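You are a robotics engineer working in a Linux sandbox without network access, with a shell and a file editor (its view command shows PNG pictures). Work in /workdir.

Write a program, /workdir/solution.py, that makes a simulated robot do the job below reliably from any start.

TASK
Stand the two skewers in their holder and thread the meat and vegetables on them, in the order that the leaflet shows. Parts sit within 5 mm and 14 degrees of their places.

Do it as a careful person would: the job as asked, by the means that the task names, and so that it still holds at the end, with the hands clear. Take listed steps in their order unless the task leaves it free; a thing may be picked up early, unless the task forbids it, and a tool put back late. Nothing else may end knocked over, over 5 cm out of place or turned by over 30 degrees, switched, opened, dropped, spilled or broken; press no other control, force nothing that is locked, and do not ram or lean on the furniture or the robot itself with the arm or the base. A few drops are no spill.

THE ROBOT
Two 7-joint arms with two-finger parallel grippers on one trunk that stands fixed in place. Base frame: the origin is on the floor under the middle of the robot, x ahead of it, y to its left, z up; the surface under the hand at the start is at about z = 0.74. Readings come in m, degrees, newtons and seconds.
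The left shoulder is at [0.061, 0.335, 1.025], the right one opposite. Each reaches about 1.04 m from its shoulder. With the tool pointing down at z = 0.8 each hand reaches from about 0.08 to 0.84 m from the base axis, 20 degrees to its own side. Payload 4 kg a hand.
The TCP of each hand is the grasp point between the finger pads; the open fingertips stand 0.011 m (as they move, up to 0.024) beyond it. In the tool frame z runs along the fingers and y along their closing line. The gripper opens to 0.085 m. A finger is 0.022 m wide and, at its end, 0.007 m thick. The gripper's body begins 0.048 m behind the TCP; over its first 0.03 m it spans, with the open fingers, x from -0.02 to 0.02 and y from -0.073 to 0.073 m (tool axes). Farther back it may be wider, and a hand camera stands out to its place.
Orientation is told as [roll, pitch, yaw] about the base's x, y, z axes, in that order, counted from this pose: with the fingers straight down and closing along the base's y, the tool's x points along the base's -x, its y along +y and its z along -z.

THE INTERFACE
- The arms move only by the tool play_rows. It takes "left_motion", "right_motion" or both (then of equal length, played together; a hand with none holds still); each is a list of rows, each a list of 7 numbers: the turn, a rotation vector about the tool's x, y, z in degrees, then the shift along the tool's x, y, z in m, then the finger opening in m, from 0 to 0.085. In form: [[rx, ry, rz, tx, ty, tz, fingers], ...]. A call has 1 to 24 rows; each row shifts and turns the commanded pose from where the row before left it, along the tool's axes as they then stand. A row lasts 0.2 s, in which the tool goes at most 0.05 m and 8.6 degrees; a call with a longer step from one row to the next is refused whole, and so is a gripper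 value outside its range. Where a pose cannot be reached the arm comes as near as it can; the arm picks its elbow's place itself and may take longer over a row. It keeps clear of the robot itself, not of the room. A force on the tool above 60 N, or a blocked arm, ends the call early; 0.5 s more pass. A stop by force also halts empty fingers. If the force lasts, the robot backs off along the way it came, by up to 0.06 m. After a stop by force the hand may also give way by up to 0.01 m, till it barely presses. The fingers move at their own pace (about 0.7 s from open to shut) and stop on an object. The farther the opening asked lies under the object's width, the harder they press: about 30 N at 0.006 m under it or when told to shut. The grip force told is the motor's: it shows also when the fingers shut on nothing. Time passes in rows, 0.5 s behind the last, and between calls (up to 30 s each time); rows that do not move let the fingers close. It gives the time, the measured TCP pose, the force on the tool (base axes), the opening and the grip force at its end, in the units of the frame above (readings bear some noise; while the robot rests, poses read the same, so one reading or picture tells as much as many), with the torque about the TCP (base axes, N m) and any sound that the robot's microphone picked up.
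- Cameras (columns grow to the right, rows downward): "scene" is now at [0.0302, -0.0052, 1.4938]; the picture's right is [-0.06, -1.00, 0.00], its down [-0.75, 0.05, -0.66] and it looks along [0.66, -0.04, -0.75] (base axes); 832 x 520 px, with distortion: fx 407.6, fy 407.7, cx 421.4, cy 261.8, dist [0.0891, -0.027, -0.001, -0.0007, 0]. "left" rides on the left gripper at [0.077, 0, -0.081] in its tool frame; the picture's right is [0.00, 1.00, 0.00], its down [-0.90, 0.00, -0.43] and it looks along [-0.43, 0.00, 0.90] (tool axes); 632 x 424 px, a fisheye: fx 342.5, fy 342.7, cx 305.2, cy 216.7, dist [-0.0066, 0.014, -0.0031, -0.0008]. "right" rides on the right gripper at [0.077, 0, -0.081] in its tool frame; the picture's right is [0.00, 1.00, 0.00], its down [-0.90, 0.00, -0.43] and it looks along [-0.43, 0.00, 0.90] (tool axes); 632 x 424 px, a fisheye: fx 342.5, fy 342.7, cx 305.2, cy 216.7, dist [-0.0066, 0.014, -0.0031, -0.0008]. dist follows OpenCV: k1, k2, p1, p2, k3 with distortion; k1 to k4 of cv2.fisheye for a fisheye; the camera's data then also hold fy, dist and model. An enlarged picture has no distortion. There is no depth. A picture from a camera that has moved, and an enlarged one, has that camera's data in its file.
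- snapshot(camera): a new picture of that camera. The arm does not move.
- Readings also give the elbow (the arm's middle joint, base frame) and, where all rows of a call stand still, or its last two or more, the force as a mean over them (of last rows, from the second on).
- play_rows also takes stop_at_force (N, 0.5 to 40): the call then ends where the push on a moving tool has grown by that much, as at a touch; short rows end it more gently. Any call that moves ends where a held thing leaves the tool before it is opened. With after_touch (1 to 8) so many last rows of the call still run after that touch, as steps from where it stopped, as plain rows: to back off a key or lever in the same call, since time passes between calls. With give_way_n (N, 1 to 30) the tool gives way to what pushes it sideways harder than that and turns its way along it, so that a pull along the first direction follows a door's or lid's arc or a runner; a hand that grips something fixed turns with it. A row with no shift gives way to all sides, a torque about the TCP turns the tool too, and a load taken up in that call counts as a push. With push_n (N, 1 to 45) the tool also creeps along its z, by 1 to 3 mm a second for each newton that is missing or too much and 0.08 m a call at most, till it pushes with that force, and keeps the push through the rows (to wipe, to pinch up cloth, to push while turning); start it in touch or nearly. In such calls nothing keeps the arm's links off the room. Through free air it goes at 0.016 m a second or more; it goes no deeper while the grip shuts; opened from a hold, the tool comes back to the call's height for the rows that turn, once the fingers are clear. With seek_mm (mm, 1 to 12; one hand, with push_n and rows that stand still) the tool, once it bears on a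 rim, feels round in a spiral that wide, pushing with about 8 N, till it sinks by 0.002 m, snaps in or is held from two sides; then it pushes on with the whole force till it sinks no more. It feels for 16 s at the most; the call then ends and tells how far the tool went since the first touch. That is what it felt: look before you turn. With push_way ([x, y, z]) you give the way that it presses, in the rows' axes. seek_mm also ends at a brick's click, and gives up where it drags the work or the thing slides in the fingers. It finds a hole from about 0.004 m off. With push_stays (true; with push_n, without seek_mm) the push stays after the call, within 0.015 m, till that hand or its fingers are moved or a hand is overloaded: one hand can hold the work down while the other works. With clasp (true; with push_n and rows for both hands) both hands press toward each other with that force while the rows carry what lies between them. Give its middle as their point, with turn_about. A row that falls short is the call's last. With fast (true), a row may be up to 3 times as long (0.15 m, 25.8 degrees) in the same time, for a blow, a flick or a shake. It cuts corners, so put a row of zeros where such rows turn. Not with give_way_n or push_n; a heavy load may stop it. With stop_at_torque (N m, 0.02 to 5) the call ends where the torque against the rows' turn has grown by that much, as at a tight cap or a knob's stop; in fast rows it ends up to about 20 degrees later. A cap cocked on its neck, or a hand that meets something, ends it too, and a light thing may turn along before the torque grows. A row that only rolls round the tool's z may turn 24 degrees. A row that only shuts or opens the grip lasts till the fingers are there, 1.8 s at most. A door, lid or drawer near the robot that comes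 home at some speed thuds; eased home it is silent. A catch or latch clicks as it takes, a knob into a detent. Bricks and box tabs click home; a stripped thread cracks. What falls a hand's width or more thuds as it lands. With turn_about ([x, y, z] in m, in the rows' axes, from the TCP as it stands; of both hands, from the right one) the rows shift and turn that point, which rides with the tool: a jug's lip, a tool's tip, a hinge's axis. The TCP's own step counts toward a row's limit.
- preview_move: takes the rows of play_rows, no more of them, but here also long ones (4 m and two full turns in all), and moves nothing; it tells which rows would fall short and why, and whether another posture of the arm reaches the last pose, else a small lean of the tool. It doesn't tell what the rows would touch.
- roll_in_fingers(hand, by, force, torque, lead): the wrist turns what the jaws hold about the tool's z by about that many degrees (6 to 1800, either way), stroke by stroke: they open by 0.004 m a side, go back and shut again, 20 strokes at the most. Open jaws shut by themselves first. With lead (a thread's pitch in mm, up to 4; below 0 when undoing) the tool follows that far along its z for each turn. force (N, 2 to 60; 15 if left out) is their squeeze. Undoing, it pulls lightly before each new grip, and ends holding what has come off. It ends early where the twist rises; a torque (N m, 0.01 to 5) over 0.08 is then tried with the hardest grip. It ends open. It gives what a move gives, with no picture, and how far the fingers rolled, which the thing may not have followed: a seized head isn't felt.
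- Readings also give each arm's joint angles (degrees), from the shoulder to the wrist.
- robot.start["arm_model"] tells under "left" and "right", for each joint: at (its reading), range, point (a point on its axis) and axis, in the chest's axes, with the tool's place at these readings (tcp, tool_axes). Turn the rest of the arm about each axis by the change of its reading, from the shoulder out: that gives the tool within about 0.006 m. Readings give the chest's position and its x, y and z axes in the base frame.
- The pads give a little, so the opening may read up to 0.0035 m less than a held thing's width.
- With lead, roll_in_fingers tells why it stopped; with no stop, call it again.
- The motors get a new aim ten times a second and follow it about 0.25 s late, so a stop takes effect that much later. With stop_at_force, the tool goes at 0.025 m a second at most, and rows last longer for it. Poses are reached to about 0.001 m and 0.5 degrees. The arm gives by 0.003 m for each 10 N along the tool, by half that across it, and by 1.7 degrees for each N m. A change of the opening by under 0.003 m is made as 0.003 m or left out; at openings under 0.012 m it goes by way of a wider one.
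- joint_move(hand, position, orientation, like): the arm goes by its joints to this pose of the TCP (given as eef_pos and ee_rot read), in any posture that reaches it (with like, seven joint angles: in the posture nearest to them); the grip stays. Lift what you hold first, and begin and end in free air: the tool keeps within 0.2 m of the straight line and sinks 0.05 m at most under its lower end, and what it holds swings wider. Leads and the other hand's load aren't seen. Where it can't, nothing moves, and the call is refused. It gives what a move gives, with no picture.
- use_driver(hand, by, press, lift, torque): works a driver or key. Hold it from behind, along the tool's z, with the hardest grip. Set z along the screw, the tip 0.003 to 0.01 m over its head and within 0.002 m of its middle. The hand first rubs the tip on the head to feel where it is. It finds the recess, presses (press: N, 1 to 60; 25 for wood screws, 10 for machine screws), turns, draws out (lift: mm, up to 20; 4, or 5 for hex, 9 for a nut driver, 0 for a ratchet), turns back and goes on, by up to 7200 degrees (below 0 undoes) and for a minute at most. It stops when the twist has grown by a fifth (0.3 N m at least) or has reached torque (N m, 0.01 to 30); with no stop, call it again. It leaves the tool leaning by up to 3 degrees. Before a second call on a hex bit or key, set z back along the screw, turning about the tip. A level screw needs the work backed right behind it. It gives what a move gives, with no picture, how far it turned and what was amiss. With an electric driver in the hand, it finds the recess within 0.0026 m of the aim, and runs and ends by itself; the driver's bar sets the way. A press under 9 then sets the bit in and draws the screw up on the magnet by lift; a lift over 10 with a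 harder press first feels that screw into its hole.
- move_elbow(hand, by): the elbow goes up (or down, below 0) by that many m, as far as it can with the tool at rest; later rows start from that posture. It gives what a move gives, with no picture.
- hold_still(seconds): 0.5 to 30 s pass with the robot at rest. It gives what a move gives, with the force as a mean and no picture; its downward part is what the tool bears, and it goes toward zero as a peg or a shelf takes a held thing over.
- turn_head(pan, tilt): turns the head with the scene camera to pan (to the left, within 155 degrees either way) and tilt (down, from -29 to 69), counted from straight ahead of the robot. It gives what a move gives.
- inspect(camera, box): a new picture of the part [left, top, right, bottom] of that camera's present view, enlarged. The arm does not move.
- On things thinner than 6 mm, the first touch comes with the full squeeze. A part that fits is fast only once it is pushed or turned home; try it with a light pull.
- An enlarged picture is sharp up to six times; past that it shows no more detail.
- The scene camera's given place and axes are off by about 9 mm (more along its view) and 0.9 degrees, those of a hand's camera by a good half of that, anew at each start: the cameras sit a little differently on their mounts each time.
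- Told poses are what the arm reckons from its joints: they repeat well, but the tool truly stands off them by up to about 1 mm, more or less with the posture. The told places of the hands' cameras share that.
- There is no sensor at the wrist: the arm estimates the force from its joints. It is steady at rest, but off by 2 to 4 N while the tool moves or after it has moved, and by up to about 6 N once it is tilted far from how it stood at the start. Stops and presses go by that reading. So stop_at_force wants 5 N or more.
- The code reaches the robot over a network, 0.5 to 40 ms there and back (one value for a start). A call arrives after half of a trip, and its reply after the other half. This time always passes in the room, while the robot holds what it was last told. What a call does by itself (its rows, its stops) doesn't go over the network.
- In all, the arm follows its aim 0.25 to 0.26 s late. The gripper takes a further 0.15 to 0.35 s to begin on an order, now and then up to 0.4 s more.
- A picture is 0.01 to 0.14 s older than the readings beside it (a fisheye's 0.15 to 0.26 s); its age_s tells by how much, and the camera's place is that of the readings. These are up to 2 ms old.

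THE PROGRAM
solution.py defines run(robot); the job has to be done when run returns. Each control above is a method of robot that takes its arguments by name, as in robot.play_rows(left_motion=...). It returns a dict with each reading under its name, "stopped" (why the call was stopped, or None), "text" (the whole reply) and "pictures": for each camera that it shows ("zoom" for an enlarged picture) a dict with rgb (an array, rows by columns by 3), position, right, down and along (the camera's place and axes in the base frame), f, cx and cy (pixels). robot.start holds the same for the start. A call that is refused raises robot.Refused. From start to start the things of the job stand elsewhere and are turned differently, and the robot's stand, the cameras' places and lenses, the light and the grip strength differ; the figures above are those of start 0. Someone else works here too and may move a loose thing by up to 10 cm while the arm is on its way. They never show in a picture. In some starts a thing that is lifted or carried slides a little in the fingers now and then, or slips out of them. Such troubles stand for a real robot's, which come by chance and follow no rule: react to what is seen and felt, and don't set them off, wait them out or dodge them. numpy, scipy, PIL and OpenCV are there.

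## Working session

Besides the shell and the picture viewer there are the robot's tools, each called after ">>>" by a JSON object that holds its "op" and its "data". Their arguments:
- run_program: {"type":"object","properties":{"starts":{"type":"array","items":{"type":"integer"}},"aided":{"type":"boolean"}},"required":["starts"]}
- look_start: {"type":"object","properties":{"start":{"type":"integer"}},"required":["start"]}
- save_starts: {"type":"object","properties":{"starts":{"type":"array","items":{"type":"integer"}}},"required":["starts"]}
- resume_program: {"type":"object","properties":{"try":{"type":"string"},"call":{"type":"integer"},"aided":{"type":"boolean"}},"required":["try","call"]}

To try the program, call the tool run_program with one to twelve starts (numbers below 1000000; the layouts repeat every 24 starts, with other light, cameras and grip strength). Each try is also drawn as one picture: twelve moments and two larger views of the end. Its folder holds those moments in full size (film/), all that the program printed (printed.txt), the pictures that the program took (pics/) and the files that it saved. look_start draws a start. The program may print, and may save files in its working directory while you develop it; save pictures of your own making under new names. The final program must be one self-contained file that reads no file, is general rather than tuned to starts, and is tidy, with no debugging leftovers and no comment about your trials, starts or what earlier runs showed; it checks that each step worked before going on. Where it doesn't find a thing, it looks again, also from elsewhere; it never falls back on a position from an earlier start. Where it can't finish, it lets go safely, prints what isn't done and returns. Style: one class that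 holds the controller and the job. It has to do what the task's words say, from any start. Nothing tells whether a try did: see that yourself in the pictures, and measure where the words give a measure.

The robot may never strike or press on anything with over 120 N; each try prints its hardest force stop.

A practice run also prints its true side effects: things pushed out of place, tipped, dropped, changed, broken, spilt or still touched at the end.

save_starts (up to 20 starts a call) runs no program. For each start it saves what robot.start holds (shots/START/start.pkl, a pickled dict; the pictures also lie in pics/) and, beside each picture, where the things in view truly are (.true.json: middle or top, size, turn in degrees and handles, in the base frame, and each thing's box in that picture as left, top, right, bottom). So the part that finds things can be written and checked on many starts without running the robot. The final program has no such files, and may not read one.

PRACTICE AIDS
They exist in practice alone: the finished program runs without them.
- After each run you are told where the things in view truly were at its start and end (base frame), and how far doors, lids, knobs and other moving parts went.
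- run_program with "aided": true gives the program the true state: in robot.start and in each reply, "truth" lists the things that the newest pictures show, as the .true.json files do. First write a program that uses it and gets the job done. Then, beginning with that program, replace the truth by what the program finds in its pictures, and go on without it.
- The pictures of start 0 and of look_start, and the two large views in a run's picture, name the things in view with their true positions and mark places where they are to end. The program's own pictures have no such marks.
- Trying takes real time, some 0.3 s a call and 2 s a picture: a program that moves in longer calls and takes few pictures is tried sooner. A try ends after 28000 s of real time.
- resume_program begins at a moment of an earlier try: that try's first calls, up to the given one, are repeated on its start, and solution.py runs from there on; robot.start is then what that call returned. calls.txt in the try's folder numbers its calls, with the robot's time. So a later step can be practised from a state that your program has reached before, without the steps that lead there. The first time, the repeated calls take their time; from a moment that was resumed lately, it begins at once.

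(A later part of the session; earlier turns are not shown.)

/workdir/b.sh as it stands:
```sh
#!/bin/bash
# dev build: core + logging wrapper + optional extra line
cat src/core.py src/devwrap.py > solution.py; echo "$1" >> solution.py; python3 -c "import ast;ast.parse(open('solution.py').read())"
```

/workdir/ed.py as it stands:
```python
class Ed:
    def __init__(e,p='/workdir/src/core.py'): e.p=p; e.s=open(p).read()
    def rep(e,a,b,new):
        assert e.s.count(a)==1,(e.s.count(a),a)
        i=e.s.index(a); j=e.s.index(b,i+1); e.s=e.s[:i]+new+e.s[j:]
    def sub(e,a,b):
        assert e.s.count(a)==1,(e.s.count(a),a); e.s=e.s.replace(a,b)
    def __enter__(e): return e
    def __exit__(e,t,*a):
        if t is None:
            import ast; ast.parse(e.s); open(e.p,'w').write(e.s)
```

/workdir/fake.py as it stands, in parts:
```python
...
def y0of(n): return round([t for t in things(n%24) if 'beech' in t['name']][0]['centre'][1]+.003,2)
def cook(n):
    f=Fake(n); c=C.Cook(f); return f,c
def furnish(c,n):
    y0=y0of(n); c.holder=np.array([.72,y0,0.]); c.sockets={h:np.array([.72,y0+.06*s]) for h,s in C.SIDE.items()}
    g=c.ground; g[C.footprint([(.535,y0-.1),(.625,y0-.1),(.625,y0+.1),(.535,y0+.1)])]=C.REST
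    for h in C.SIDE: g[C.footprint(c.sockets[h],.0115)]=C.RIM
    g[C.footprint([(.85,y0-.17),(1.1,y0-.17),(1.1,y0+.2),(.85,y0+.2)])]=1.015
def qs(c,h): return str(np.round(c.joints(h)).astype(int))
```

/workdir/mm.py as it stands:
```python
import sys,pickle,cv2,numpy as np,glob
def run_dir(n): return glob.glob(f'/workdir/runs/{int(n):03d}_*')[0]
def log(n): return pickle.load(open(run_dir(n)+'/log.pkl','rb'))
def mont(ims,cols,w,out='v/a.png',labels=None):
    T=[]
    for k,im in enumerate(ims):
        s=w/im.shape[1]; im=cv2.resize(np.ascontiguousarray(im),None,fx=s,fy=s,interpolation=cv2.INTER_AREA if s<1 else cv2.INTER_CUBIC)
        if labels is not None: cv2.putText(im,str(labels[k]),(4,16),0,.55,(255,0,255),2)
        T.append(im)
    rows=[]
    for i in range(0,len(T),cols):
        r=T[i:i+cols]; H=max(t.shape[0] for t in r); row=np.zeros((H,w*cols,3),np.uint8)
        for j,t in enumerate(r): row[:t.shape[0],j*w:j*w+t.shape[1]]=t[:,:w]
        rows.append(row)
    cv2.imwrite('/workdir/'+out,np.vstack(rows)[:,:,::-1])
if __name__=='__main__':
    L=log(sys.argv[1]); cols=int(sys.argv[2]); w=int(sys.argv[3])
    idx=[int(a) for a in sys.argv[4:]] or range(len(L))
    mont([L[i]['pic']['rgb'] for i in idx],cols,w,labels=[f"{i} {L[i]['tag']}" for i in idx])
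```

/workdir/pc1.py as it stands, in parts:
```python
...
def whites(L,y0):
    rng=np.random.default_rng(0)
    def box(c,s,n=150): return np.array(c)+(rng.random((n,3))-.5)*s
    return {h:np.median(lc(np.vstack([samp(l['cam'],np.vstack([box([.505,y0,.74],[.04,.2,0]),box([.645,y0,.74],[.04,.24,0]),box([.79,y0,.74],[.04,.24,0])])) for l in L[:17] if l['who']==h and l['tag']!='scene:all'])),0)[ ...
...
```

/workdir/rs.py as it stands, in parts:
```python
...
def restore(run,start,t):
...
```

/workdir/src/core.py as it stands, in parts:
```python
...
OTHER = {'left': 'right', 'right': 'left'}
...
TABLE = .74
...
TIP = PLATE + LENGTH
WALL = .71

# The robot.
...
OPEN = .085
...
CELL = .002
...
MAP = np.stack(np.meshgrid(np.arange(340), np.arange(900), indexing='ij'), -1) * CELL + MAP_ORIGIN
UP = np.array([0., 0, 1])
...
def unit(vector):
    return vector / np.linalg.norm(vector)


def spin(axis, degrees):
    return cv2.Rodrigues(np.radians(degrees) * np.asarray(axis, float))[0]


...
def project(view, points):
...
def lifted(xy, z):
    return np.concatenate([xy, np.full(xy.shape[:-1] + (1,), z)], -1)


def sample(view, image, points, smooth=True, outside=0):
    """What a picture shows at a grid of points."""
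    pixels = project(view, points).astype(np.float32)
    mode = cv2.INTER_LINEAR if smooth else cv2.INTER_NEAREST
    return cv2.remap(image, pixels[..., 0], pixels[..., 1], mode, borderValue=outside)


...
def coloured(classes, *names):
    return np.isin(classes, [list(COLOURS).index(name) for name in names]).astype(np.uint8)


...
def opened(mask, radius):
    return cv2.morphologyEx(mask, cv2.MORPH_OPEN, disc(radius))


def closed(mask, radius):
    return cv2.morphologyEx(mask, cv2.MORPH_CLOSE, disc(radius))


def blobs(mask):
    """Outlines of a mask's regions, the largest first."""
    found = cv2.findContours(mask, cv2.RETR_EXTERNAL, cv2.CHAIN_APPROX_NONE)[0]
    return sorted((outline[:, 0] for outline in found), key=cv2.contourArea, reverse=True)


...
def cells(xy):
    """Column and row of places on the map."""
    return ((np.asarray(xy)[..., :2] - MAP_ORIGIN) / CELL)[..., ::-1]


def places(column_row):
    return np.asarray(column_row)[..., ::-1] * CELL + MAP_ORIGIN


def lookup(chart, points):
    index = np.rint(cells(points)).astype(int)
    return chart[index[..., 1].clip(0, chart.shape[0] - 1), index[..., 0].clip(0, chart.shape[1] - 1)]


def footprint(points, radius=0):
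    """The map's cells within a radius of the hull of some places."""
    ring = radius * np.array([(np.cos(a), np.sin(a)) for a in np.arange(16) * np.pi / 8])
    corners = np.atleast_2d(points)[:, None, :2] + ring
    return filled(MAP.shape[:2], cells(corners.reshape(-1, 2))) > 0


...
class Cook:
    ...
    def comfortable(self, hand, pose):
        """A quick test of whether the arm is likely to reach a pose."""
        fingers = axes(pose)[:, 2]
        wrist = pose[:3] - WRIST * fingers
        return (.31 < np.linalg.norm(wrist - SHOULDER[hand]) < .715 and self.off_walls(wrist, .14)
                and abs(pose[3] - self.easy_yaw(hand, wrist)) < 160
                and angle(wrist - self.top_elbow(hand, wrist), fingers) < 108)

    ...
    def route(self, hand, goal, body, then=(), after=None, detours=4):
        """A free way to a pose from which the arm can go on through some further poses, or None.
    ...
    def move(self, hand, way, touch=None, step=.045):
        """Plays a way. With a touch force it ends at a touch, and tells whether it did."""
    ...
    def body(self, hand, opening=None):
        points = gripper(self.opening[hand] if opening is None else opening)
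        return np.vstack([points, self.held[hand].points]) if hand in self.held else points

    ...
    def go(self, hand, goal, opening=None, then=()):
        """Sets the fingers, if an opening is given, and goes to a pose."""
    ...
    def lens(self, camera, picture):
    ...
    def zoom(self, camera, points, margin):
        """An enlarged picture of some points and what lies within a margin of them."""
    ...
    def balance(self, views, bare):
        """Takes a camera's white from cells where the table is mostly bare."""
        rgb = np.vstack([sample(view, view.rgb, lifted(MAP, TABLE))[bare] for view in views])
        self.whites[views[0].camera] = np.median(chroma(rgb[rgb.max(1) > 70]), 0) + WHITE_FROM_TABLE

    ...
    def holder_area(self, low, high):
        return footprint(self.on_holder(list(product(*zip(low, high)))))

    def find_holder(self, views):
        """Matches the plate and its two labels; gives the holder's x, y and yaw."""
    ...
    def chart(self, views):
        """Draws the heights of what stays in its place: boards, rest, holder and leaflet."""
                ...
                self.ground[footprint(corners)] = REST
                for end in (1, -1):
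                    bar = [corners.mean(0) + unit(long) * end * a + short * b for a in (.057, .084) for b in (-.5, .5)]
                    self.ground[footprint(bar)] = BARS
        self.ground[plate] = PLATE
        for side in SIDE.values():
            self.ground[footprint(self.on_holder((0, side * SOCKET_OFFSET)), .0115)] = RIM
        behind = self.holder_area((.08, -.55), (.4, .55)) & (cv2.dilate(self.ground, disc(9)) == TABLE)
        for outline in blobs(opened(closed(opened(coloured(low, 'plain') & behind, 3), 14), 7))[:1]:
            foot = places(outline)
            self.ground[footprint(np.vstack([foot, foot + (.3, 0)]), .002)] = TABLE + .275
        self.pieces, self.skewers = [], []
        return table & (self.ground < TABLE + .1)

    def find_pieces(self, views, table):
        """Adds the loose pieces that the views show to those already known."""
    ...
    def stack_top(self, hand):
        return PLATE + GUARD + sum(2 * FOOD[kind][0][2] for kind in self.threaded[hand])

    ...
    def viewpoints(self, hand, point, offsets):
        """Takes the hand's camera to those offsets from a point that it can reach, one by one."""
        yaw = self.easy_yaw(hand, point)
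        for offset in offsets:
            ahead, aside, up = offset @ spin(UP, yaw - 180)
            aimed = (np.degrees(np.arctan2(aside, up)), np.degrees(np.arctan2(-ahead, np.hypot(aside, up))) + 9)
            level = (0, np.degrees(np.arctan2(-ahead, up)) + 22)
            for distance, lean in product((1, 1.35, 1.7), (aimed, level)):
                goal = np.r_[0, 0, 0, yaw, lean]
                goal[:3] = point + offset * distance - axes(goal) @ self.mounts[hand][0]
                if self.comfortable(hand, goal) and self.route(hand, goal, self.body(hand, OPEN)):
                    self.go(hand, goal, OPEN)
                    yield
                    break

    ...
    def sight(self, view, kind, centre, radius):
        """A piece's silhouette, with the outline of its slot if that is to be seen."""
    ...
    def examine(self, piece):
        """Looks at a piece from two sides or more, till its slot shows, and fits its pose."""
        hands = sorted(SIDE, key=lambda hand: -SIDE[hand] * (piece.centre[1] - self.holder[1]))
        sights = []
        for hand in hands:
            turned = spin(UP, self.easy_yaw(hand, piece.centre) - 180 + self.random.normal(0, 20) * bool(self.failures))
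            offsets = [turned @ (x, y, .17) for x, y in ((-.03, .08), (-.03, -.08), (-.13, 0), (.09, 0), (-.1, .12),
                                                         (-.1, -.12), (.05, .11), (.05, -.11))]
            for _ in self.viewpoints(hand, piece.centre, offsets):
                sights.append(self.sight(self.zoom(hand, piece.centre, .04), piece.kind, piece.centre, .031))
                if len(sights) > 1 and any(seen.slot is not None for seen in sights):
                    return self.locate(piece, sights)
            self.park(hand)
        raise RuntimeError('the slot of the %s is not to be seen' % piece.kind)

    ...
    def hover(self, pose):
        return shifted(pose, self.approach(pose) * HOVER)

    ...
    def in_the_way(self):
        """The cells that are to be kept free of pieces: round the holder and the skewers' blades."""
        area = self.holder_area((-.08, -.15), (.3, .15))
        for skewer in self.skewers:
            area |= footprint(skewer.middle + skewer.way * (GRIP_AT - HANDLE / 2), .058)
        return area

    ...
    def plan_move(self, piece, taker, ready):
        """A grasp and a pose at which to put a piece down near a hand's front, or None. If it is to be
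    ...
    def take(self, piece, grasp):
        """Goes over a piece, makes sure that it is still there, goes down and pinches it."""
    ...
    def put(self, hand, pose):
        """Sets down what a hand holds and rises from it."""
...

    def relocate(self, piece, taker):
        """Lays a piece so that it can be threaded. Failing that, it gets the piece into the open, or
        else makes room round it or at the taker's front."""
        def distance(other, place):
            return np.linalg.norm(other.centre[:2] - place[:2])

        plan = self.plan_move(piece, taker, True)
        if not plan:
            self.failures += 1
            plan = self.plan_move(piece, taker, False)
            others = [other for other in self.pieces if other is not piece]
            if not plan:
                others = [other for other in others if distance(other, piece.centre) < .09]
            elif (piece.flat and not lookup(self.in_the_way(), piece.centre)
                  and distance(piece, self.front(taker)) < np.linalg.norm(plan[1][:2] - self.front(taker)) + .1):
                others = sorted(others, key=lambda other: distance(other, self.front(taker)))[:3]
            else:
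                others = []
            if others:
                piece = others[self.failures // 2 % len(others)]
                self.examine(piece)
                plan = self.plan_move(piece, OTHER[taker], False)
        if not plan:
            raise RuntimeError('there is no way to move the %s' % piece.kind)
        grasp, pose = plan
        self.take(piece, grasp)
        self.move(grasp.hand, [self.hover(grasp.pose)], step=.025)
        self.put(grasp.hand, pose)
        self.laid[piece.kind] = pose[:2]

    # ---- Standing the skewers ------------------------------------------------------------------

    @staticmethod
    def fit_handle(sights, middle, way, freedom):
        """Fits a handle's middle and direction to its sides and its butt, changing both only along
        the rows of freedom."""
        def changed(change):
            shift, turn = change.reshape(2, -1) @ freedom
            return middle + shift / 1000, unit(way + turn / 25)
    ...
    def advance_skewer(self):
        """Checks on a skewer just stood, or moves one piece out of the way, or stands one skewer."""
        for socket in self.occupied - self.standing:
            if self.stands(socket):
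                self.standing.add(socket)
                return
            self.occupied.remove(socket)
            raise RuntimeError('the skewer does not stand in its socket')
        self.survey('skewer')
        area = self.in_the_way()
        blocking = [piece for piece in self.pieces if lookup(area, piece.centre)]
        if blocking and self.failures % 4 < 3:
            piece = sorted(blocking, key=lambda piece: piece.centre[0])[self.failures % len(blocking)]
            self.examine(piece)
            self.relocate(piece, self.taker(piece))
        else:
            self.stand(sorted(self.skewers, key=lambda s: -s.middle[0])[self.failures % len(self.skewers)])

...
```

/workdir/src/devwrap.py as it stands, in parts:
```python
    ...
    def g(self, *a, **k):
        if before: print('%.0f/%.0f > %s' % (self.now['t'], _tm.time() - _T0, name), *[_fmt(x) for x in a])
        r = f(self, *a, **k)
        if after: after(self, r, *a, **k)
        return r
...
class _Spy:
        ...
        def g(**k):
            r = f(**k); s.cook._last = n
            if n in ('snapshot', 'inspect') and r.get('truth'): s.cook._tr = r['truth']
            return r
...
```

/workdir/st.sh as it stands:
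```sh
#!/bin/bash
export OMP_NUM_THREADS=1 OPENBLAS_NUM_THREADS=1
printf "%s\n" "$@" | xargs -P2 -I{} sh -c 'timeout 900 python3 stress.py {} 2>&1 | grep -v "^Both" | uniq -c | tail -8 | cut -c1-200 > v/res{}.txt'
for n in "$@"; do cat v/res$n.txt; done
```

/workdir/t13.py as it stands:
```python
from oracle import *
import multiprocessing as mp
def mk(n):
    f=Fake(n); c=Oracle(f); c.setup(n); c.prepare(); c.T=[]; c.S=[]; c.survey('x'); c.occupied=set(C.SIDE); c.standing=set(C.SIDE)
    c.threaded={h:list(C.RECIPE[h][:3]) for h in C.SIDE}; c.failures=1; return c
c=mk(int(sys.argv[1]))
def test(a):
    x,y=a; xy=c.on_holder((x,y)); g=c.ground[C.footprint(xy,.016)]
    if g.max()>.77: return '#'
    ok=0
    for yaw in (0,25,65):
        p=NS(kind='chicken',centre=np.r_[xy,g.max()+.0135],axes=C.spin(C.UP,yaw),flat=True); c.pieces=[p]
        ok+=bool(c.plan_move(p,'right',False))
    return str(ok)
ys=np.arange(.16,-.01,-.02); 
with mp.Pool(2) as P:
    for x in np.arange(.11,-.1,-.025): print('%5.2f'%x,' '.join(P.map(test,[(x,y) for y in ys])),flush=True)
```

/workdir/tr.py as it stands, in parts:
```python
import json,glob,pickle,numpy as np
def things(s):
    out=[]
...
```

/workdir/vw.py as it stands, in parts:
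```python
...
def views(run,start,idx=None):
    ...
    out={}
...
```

```bash
cd /workdir && python3 - <<'E'
from tr import things
from fake import y0of
for n in range(0,24,2):
    for t in things(n):
        if not any(k in t['name'] for k in ('lamb','chicken','pepper','onion','tomato','beech','board')): print(n,y0of(n),{k:v for k,v in t.items() if k!='box'})
E
ls shots/4 shots/4/pics; cat shots/4/pics/*scene*true.json | head -c 1500
```

```text
shots/4:
pics
start.pkl

shots/4/pics:
000_left.json
000_left.png
000_left.true.json
000_right.json
000_right.png
000_right.true.json
000_scene.json
000_scene.png
000_scene.true.json
{"time_s": 0.0, "things": [{"name": "beech-handled skewer", "centre": [0.556, -0.103, 0.759], "size": [0.024, 0.024, 0.214], "yaw": 180.0, "tilt": 90, "foot_top_z": [0.747, 0.771], "box": [378, 295, 473, 310]}, {"name": "beech-handled skewer", "centre": [0.604, -0.103, 0.759], "size": [0.024, 0.024, 0.214], "yaw": -180.0, "tilt": 90, "foot_top_z": [0.747, 0.771], "box": [377, 278, 468, 292]}, {"name": "lamb cube", "centre": [0.669, -0.13, 0.757], "size": [0.035, 0.03, 0.028], "yaw": -49.0, "tilt": 16, "foot_top_z": [0.738, 0.777], "box": [422, 254, 438, 271]}, {"name": "onion chunk", "centre": [0.636, -0.51, 0.754], "size": [0.033, 0.031, 0.018], "yaw": 106.0, "tilt": 27, "foot_top_z": [0.736, 0.772], "box": [577, 251, 592, 264]}, {"name": "lamb cube", "centre": [0.628, 0.256, 0.766], "size": [0.035, 0.03, 0.028], "yaw": 10.0, "tilt": 0, "foot_top_z": [0.752, 0.78], "box": [254, 282, 271, 301]}, {"name": "pepper chunk", "centre": [0.744, -0.137, 0.756], "size": [0.03, 0.032, 0.02], "yaw": -159.0, "tilt": 0, "foot_top_z": [0.746, 0.766], "box": [421, 235, 434, 247]}, {"name": "lamb cube", "centre": [0.807, -0.132, 0.754], "size": [0.035, 0.03, 0.028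], "yaw": 76.0, "tilt": 0, "foot_top_z": [0.74, 0.768], "box": [416, 219, 429, 233]}, {"name": "chicken cube", "centre": [0.667, 0.337, 0.765], "size": [0.038, 0.031, 0.027], "yaw": 1.0, "tilt": 0, "foot_top_z": [0.752, 0.779], "box": [218, 274, 236, 291]}, {"name": "pepper chunk", "centre": [0.701, -0.333, 0.762], "size": [0.03, 0.
```

View /workdir/runs/020_start28/film.png

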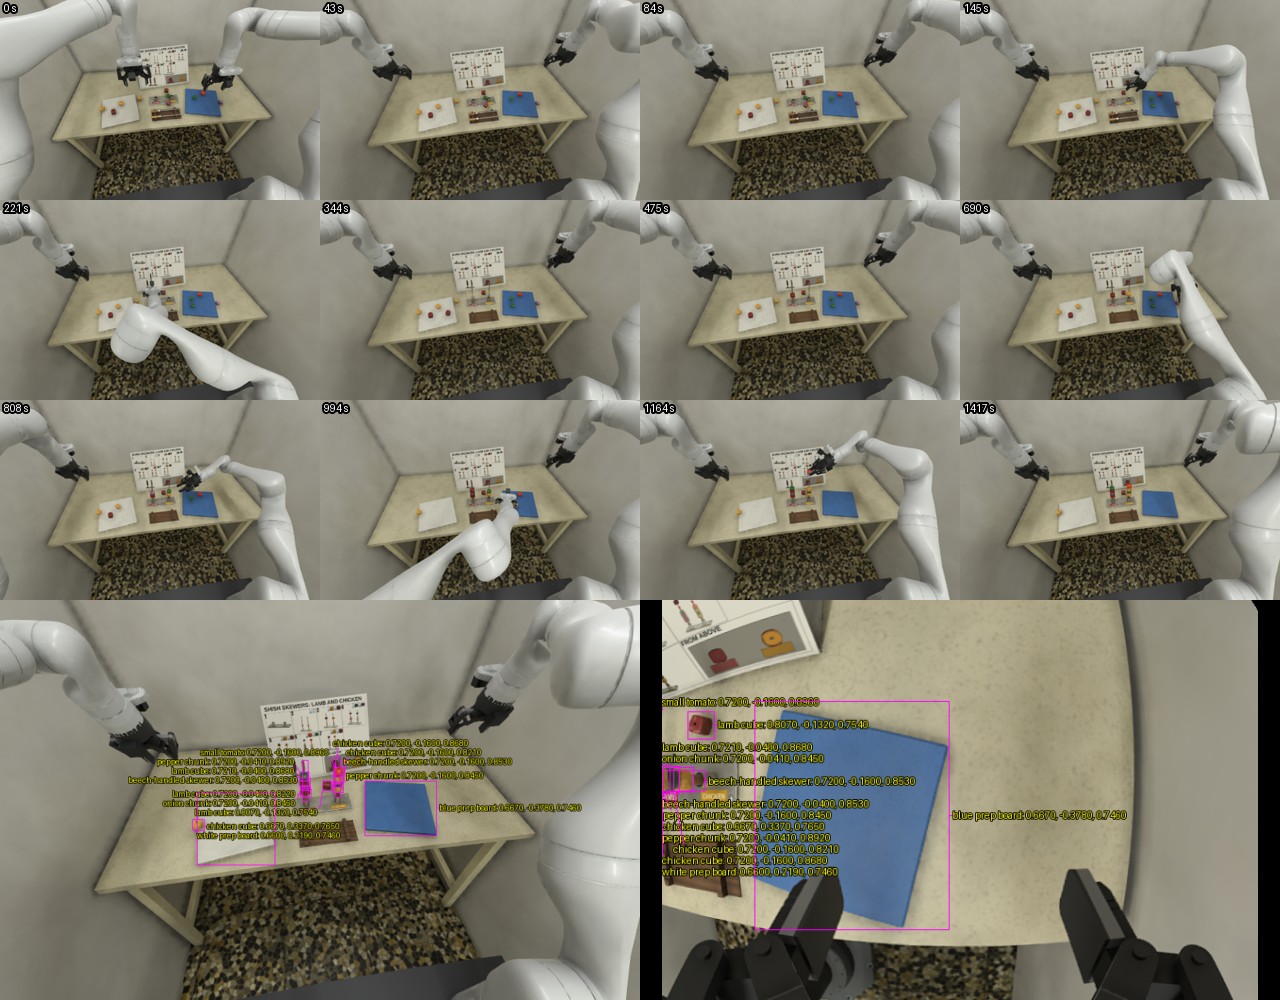

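View /workdir/shots/4/pics/000_scene.png

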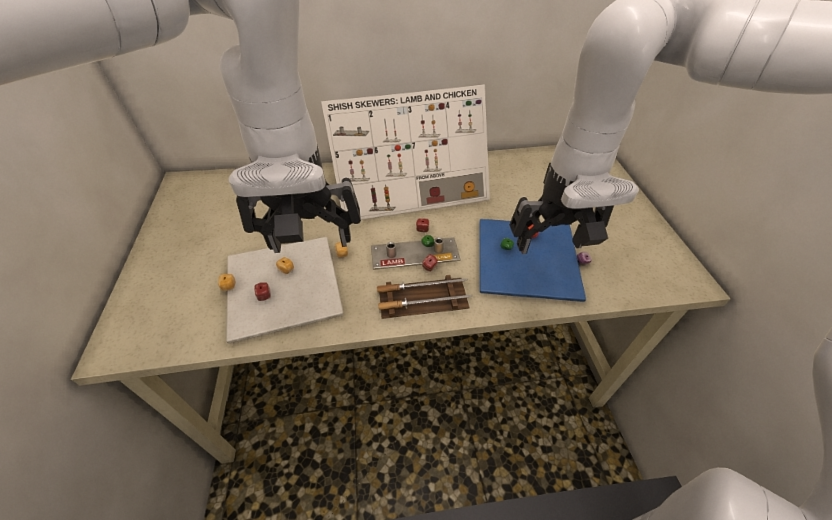

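```bash
cd /workdir && cat > t14.py <<'E'
from fake import *
from scipy.optimize import least_squares
f,c=cook(4); v=c.lens('scene',f.start['pictures']['scene'])
def corners(p):
    x,y,yaw,lean,w,h=p; R=C.spin(C.UP,yaw); u=R@[np.sin(np.radians(lean)),0,np.cos(np.radians(lean))]; s=R@[0,1,0]; o=np.array([x,y,.745])
    return np.array([o,o+u*h,o+u*h+s*w,o+s*w])
def m(p):
    q=C.project(v,corners(p)); d=C.unit(q[3]-q[0]); e=np.array([362,219])-q[0]
    return np.r_[(q[:3]-[(490,199),(485,85),(322,101)]).ravel(),d[0]*e[1]-d[1]*e[0]]
r=least_squares(m,[.87,-.3,0,10,.4,.28]); print(r.x,r.fun); print(corners(r.x))
E
python3 t14.py
```

```text
[ 0.896 -0.338  4.412 29.838  0.42   0.301] [ 0.077  0.507 -0.066 -0.557  0.05   0.526 -0.489]
[[ 0.896 -0.338  0.745]
 [ 1.045 -0.326  1.006]
 [ 1.013  0.093  1.006]
 [ 0.863  0.081  0.745]]
```

```bash
cd /workdir && cat > e31.py <<'E'
from ed import *
with Ed() as e:
    e.sub("""        for outline in blobs(opened(closed(opened(coloured(low, 'plain') & behind, 3), 14), 7))[:1]:
            foot = places(outline)
            self.ground[footprint(np.vstack([foot, foot + (.3, 0)]), .002)] = TABLE + .275
        self.pieces, self.skewers = [], []
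        return table & (self.ground < TABLE + .1)
""","""        for outline in blobs(opened(closed(opened(coloured(low, 'plain') & behind, 3), 14), 7))[:1]:
            leaflet = footprint(np.vstack([places(outline), places(outline) + (.3, 0)]), .002)
            self.ground[leaflet] = TABLE + np.minimum(.025 + LEAFLET_SLOPE * CELL * leaflet.cumsum(0), .275)[leaflet]
            table &= ~leaflet
        self.pieces, self.skewers = [], []
        return table
""")
    e.sub("WALL = .71\n","LEAFLET_SLOPE = 2.1\nWALL = .71\n")
with Ed('fake.py') as e:
    e.sub("    g[C.footprint([(.85,y0-.17),(1.1,y0-.17),(1.1,y0+.2),(.85,y0+.2)])]=1.015","    l=C.footprint([(.86,y0-.22),(1.1,y0-.22),(1.1,y0+.2),(.86,y0+.2)]); g[l]=.74+np.minimum(.025+2.1*.002*l.cumsum(0),.275)[l]")
E
python3 e31.py; export OMP_NUM_THREADS=1 OPENBLAS_NUM_THREADS=1; time timeout 570 python3 t13.py 3
```

```text
 0.11 3 3 3 0 0 0 0 0 0
 0.08 3 3 3 3 3 0 0 0 0
 0.06 3 3 3 3 2 0 0 0 0
 0.03 3 3 3 1 0 0 0 0 0
 0.01 3 3 3 3 # # # 0 0
-0.02 3 3 3 3 # # # 0 1
-0.04 3 3 3 3 3 3 3 3 3
-0.07 3 3 3 3 3 3 3 3 3
-0.09 3 3 3 3 3 3 3 3 3
real	0m55.795s
user	1m42.572s
sys	0m0.087s
```

```bash
cd /workdir && cat vw.py | head -30; cat > t15.py <<'E'
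from vw import *
from fake import *
import glob
ims=[]
for d in sorted(glob.glob('runs/018_start*'))[:12]:
    s=int(d.split('start')[1]); V=views(18,s,[0]); v=V[0]; f,c=cook(s); c.whites['scene']=None
    c.balance([v],(C.MAP[...,0]>.5)&(np.abs(C.MAP[...,1])<.6)); c.holder=c.find_holder([v]); c.chart([v])
    l=c.ground>.79; first=np.array([C.MAP[np.argmax(c.ground[:,j]>.764+0*j),j] for j in range(900) if l[:,j].any() and C.MAP[np.argmax(c.ground[:,j]>.764),j][0]>.8])
    first=first[20:-20:8]
    im=v.rgb.copy()
    for p in first:
        for dx,z,col in ((0,.745,(255,0,0)),(.15,1.006,(0,0,255))): cv2.circle(im,tuple(np.int32(C.project(v,np.r_[p[0]+dx,p[1],z]))),1,col,-1)
    ims.append(im[50:260,290:590])
cv2.imwrite('v/a.png',np.vstack([np.hstack(ims[i:i+4]) for i in (0,4,8)])[:,:,::-1])
E
python3 t15.py
```

```text
import sys,pickle,glob,cv2,numpy as np
sys.path.insert(0,'/workdir/src')
from mm import mont
np.set_printoptions(suppress=True,precision=4,linewidth=200)
def rd(run,start): return f'/workdir/runs/{int(run):03d}_start{start}'
def views(run,start,idx=None):
    d=rd(run,start); L=pickle.load(open(d+'/views.pkl','rb'))
    F=sorted((f for f in glob.glob(d+'/pics/*.png') if not f.split('/')[-1].startswith('000')),key=lambda f:int(f.split('/')[-1].split('_')[0]))
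    out={}
    for i,(l,f) in enumerate(zip(L,F)):
        if idx is None or i in idx:
            v=l['view']; v.rgb=cv2.imread(f)[:,:,::-1].copy(); v.white=l['white']; v.t=l['t']; v.file=f; out[i]=v
    return out
if __name__=='__main__':
    run,start,cols,w=sys.argv[1:5]; idx=[int(a) for a in sys.argv[5:]]
    V=views(run,start,idx); mont([V[i].rgb for i in idx],int(cols),int(w),labels=idx)
```

View /workdir/v/a.png

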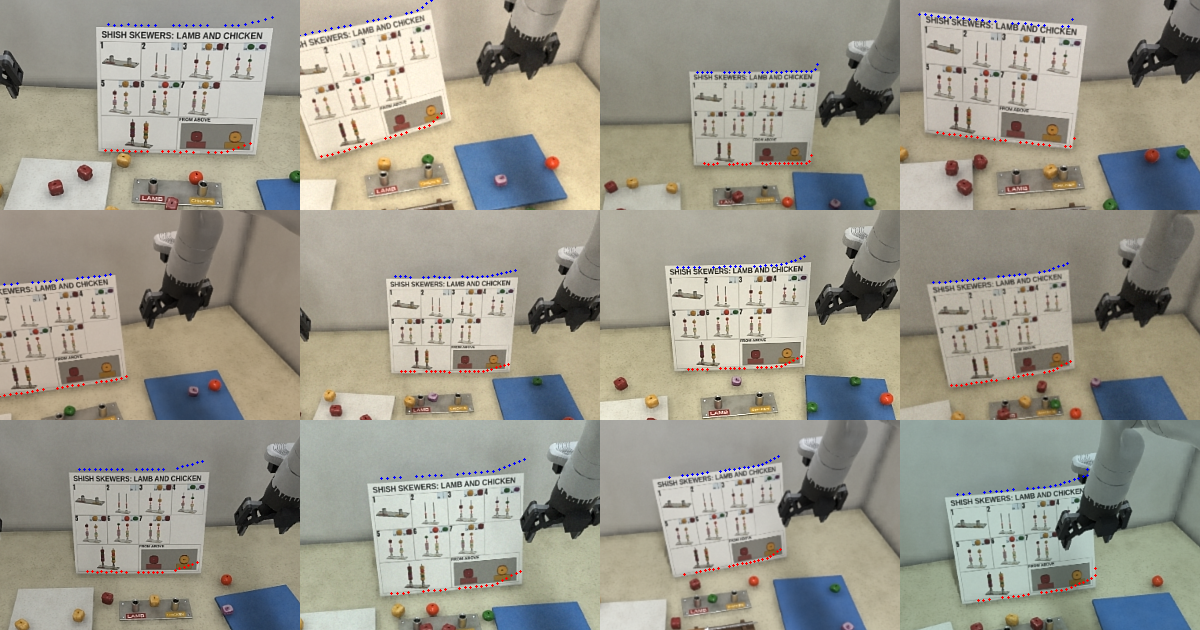

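```bash
cd /workdir && cat t8.py; cat > e32.py <<'E'
from ed import *
with Ed() as e:
    e.sub("""            leaflet = footprint(np.vstack([places(outline), places(outline) + (.3, 0)]), .002)
            self.ground[leaflet] = TABLE + np.minimum(.025 + LEAFLET_SLOPE * CELL * leaflet.cumsum(0), .275)[leaflet]
            table &= ~leaflet
""","""            points = places(outline)
            frames = [spin(UP, yaw)[:2, :2] for yaw in range(-20, 21)]
            frame = max(frames, key=lambda frame: np.percentile((points - points.mean(0)) @ frame[:, 0], 2))
            points, (depth, aside) = points @ frame, np.moveaxis(MAP @ frame, -1, 0)
            foot = np.percentile(points[:, 0], 2) - .004
            edge = points[points[:, 0] < foot + .06, 1]
            leaflet = (depth > foot) & (aside > edge.min() - .005) & (aside < edge.max() + .005)
            self.ground[leaflet] = TABLE + np.minimum(.025 + LEAFLET_SLOPE * (depth[leaflet] - foot), .275)
            table &= ~leaflet
""")
E
python3 e32.py; cat > t16.py <<'E'
from rs import *
import glob
ims=[]
R=[(int(d[5:8]),int(d.split('start')[1])) for r in sys.argv[1].split(',') for d in sorted(glob.glob('runs/0%s_start*'%r))]
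for run,s in R:
    try: f,c,S=restore(run,s,int(sys.argv[2]))
    except Exception as e: print(run,s,repr(e)); continue
    flat=np.max([C.sample(v,v.rgb,C.lifted(C.MAP,C.TABLE)) for v in S],0)
    m=((c.ground>.7645)&(C.MAP[...,0]>.78)).astype(np.uint8); cv2.drawContours(flat,cv2.findContours(m,0,1)[0],-1,(255,0,255),1)
    for p in c.pieces: cv2.circle(flat,tuple(np.int32(C.cells(p.centre))),2,(0,255,255),-1)
    j=int(C.cells(c.holder[:2])[0]); im=flat[170:310,j-170:j+170][::-1,::-1].copy(); cv2.putText(im,'%d/%d n%d'%(run,s,len(c.pieces)+sum(map(len,c.threaded.values()))),(2,135),0,.4,(0,0,0)); ims.append(im)
while len(ims)%4: ims.append(ims[0]*0)
cv2.imwrite('v/a.png',np.vstack([np.hstack(ims[i:i+4]) for i in range(0,len(ims),4)])[:,:,::-1])
E
python3 t16.py 18,20 125
```

```text
from vw import *
from fake import *
import sys,re
run=int(sys.argv[1])
for start in map(int,sys.argv[2:]):
    L=open(rd(run,start)+'/out.txt').read().split('\n'); prs=[]
    for i,l in enumerate(L):
        if '> survey' in l:
            p=[int(x.split()[1]) for x in L[i:i+200] if x.startswith('   pic') and 'scene' in x][:2]; prs.append(p)
    prs=prs[::4]; V=views(run,start,sum(prs,[])); f,c=cook(start%24)
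    st=pickle.load(open(rd(run,start)+'/states.pkl','rb')); d=pickle.loads(st[1]); c.holder=d['holder']; c.whites=d['whites']; out=[]
    for p in prs:
        c.chart([V[i] for i in p]); m=c.ground>1; P=C.MAP[m]
        out.append('%d[%d,%d]'%(P[:,0].min()*1e3,P[:,1].min()*1e3,P[:,1].max()*1e3) if m.any() else 'NONE')
    print(start,*out,flush=True)
```

View /workdir/v/a.png

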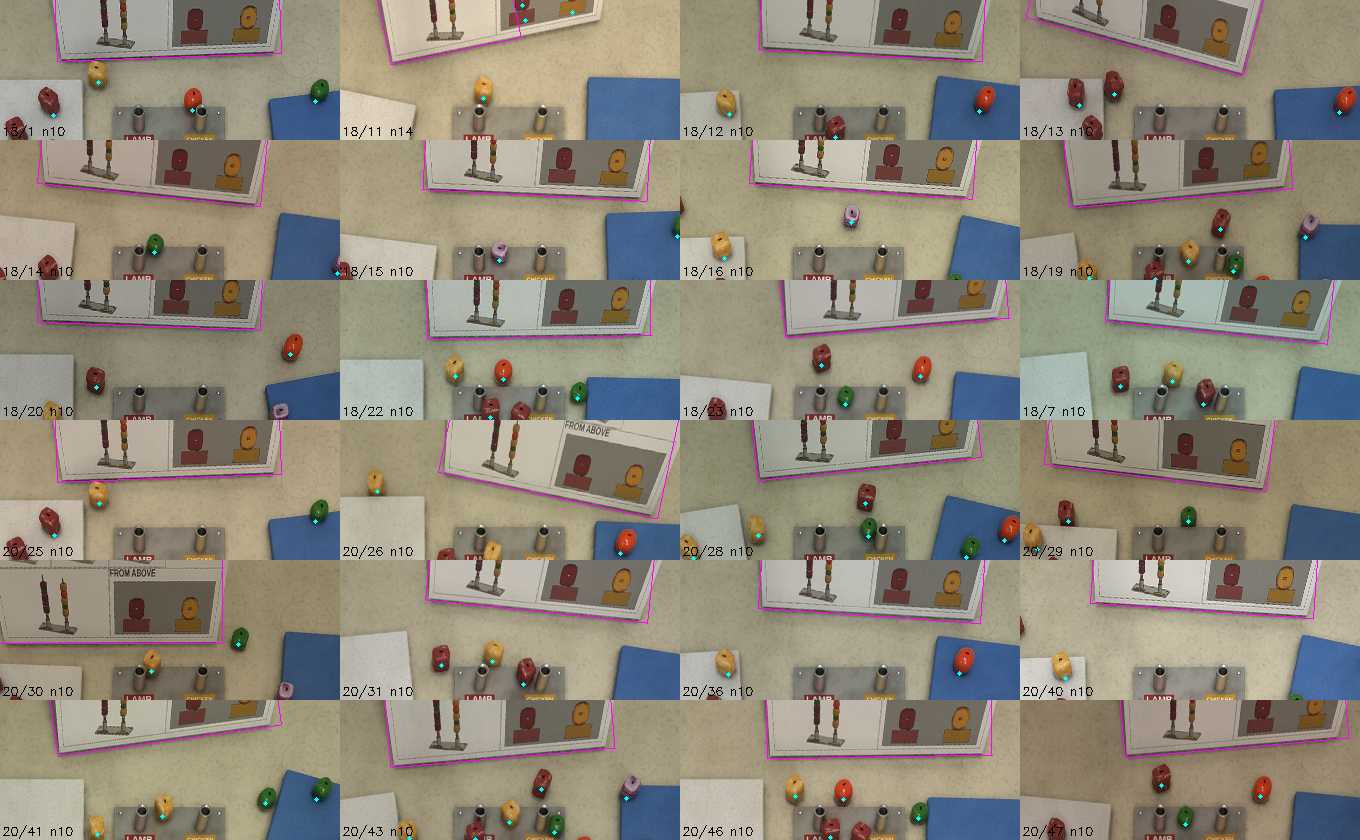

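```bash
cd /workdir && cat > e33.py <<'E'
from ed import *
with Ed() as e:
    e.sub("""            leaflet = (depth > foot) & (aside > edge.min() - .005) & (aside < edge.max() + .005)
""","""            right, left = min(edge.min(), edge.max() - LEAFLET_WIDTH), edge.max()
            leaflet = (depth > foot) & (aside > right - .005) & (aside < left + .005)
""")
    e.sub("LEAFLET_SLOPE = 2.1\n","LEAFLET_WIDTH, LEAFLET_SLOPE = .43, 2.1\n")
    e.sub("""                sights.append(self.sight(self.zoom(hand, piece.centre, .04), piece.kind, piece.centre, .031))
""","""                sights.append(self.sight(self.zoom(hand, piece.centre, .04), piece.kind, piece.centre, .031))
""")
    e.sub("""                if self.comfortable(hand, goal) and self.route(hand, goal, self.body(hand, OPEN)):
                    self.go(hand, goal, OPEN)
""","""                line = np.linspace(point, point + offset * distance, 60)
                hidden = any(((np.linalg.norm(line[:, :2] - self.sockets[socket], axis=1) < .03)
                              & (line[:, 2] < self.stack_top(socket) + .02))[6:].any() for socket in self.standing)
                if not hidden and self.comfortable(hand, goal) and self.route(hand, goal, self.body(hand, OPEN)):
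                    self.go(hand, goal, OPEN)
""")
E
python3 e33.py; python3 t16.py 18,20 700
```

```text
(no output)
```

View /workdir/v/a.png

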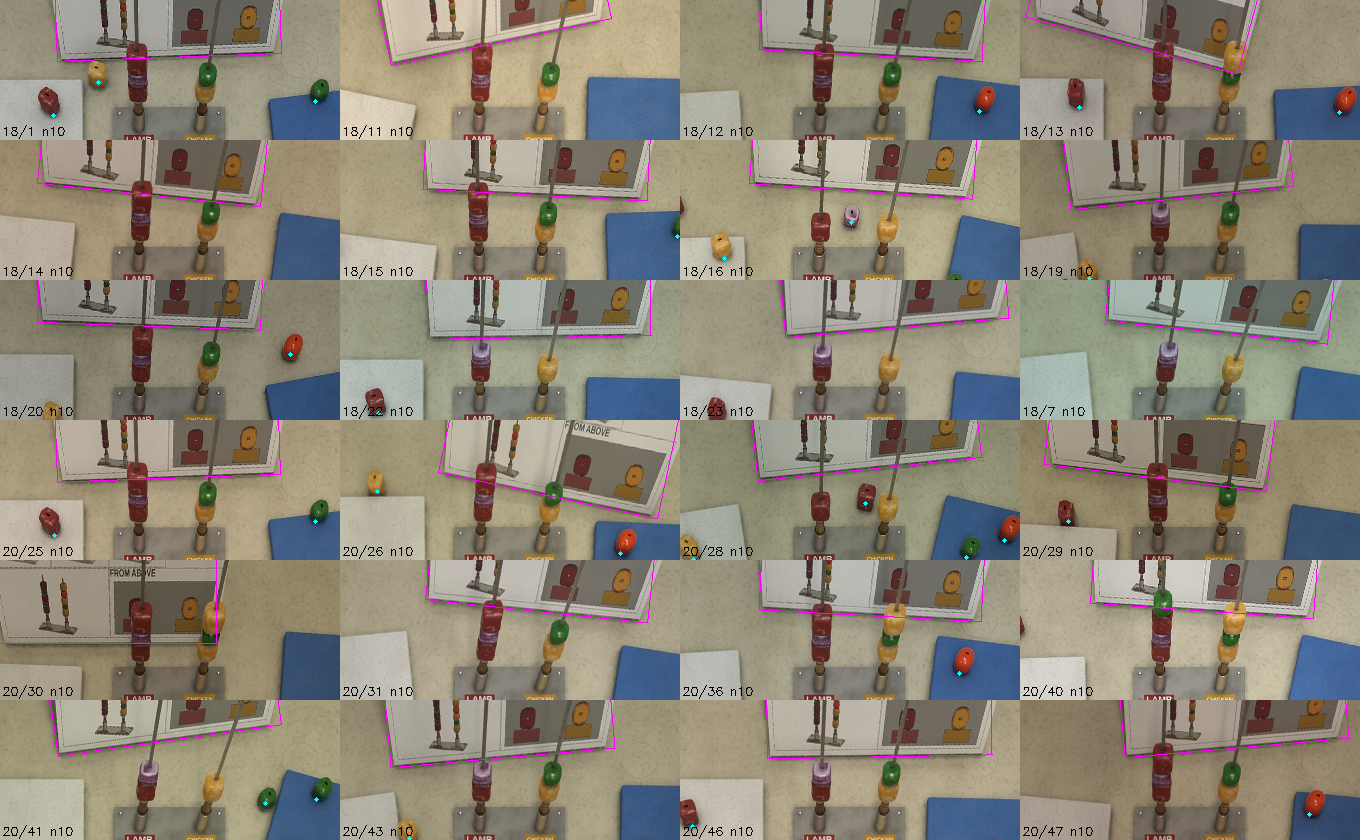

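```bash
cd /workdir && cat > e34.py <<'E'
from ed import *
with Ed() as e:
    e.rep('    def relocate(','    # ---- Standing the skewers','''    def relocate(self, piece, taker):
        """Lays a piece so that it can be threaded. Failing that, it gets the piece into the open, or
        else makes room round it or at the taker's front."""
        def distance(other, place):
            return np.linalg.norm(other.centre[:2] - place[:2])

        plan = ready = self.plan_move(piece, taker, True)
        if not ready:
            plan, front = self.plan_move(piece, taker, False), self.front(taker)
            others = [other for other in self.pieces if other is not piece]
            if not plan:
                others = [other for other in others if distance(other, piece.centre) < .09]
            elif (piece.flat and not lookup(self.in_the_way(), piece.centre)
                  and distance(piece, front) < np.linalg.norm(plan[1][:2] - front) + .1):
                others = sorted(others, key=lambda other: distance(other, front))[:3]
            else:
                others = []
            if others:
                piece = others[self.random.integers(len(others))]
                self.examine(piece)
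                plan = self.plan_move(piece, OTHER[taker], False)
        if not plan:
            raise RuntimeError('there is no way to move the %s' % piece.kind)
        grasp, pose = plan
        self.take(piece, grasp)
        self.move(grasp.hand, [self.hover(grasp.pose)], step=.025)
        self.put(grasp.hand, pose)
        self.laid[piece.kind] = pose[:2]
        self.failures += not ready

''')
    e.sub("""        area = self.in_the_way()
        blocking = [piece for piece in self.pieces if lookup(area, piece.centre)]
        if blocking and self.failures % 4 < 3:
""","""        behind_skewers = self.holder_area((-.04, -.11), (.3, .11))
        area = self.in_the_way() if self.failures % 4 < 3 else behind_skewers
        blocking = [piece for piece in self.pieces if lookup(area, piece.centre)]
        if blocking and self.failures < 12:
""")
E
python3 e34.py; time ./st.sh s5 s6 s7 s8 s9 s10 s11 s12 s13 s14 s15 s16 s17 s18 s19 s20 s21 s22 s23 s24 s25 s26 s27 s28
```

```text
      1 s5 y0 -0.05 t 783 real 34 moves 9 jm 6 hits [] wall 0.557 strays 1
      1 s6 y0 -0.1 t 744 real 22 moves 7 jm 6 hits [] wall 0.578 strays 2
      1 s7 y0 -0.2 t 844 real 32 moves 12 jm 4 hits [] wall 0.594 strays 1
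      1 s8 y0 -0.1 t 670 real 18 moves 5 jm 6 hits [] wall 0.597 strays 2
      1 s9 y0 -0.05 t 717 real 26 moves 7 jm 6 hits [] wall 0.576 strays 1
      1 s10 y0 -0.1 t 742 real 27 moves 8 jm 7 hits [] wall 0.584 strays 1
      1 s11 y0 -0.1 t 750 real 32 moves 9 jm 5 hits [] wall 0.575 strays 2
      1 s12 y0 -0.1 t 619 real 15 moves 3 jm 5 hits [] wall 0.600 strays 0
      1 s13 y0 -0.1 t 777 real 30 moves 10 jm 5 hits [] wall 0.577 strays 1
      1 s14 y0 -0.1 t 836 real 35 moves 12 jm 5 hits [] wall 0.594 strays 2
      1 s15 y0 -0.05 t 768 real 29 moves 9 jm 4 hits [] wall 0.563 strays 0
      1 s16 y0 -0.1 t 783 real 44 moves 9 jm 4 hits [] wall 0.597 strays 1
      1 s17 y0 -0.2 t 721 real 28 moves 8 jm 3 hits [] wall 0.604 strays 0
      1 s18 y0 -0.05 t 732 real 24 moves 8 jm 7 hits [] wall 0.543 strays 1
      1 s19 y0 -0.1 t 783 real 26 moves 9 jm 6 hits [] wall 0.584 strays 2
      1 s20 y0 -0.1 t 749 real 22 moves 7 jm 8 hits [] wall 0.584 strays 1
      1 s21 y0 -0.1 t 774 real 32 moves 8 jm 7 hits [] wall 0.587 strays 1
      1 s22 y0 -0.1 t 736 real 26 moves 8 jm 4 hits [] wall 0.557 strays 1
      1 s23 y0 -0.1 t 764 real 31 moves 9 jm 6 hits [] wall 0.597 strays 0
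      1 s24 y0 -0.1 t 749 real 33 moves 10 jm 3 hits [] wall 0.591 strays 0
      1 s25 y0 -0.05 t 755 real 36 moves 9 jm 3 hits [] wall 0.580 strays 1
      1 s26 y0 -0.15 t 801 real 26 moves 9 jm 3 hits [] wall 0.597 strays 4
      1 s27 y0 -0.1 t 758 real 27 moves 8 jm 5 hits [] wall 0.574 strays 1
      1 s28 y0 -0.1 t 762 real 29 moves 9 jm 5 hits [] wall 0.593 strays 0
real	5m53.033s
user	10m27.922s
sys	0m1.850s
```

```bash
cd /workdir && ./b.sh "_OPT['stop']=lambda s: s.now['t']>2600 or len(_TROUBLE)>25" && cp src/core.py src/core_021.py && tail -30 src/devwrap.py
```

```text
    else: _STR.append(r[0])
    if len(_STR) == 18: print('   stripes %.2f %.2f' % (max(_STR[::2]), max(_STR[1::2]))); _STR.clear()
    return r
class _Spy:
    def __init__(s, robot): s.r = robot; s.start = robot.start; s.Refused = robot.Refused; s.cook = None
    def __getattr__(s, n):
        f = getattr(s.r, n)
        def g(**k):
            r = f(**k); s.cook._last = n
            if n in ('snapshot', 'inspect') and r.get('truth'): s.cook._tr = r['truth']
            return r
        return g
_persist = Cook.persist
def _p(self, done, step, *a):
    if _OPT.get('stop') and _OPT['stop'](self): return False
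    def st(*a):
        d = {k: v for k, v in vars(self).items() if k not in ('robot', 'now', 'lenses')}; d['now'] = {k: v for k, v in self.now.items() if k != 'pictures'}
        d['lenses'] = {c: {**p, 'rgb': np.zeros(p['rgb'].shape[:2] + (0,), np.uint8)} for c, p in self.lenses.items()}; d['ground'] = None
        _STATES.append(_pk.dumps(d))
        try: step(*a)
        except RuntimeError as e: _TROUBLE.append('%.0f %s' % (self.now['t'], e)); print('TROUBLE', end=' '); raise
    return _persist(self, done, st, *a)
Cook.persist = _p; _TROUBLE = []; _STATES = []
def run(robot):
    spy = _Spy(robot); c = spy.cook = Cook(spy); err = ''
    with open('out.txt', 'w', buffering=1) as f, _cl.redirect_stdout(f):
        try: c.run()
        except BaseException: err = _tb.format_exc(); print(err)
        finally: _pk.dump(_LOG, open('views.pkl', 'wb')); _pk.dump(_STATES, open('states.pkl', 'wb'))
    print('t %.0f real %.0f pics %d' % (c.now['t'], _tm.time() - _T0, len(_LOG)), 'standing', len(c.standing), 'threaded', [len(v) for v in c.threaded.values()], _TROUBLE[:14], err[-400:])
```

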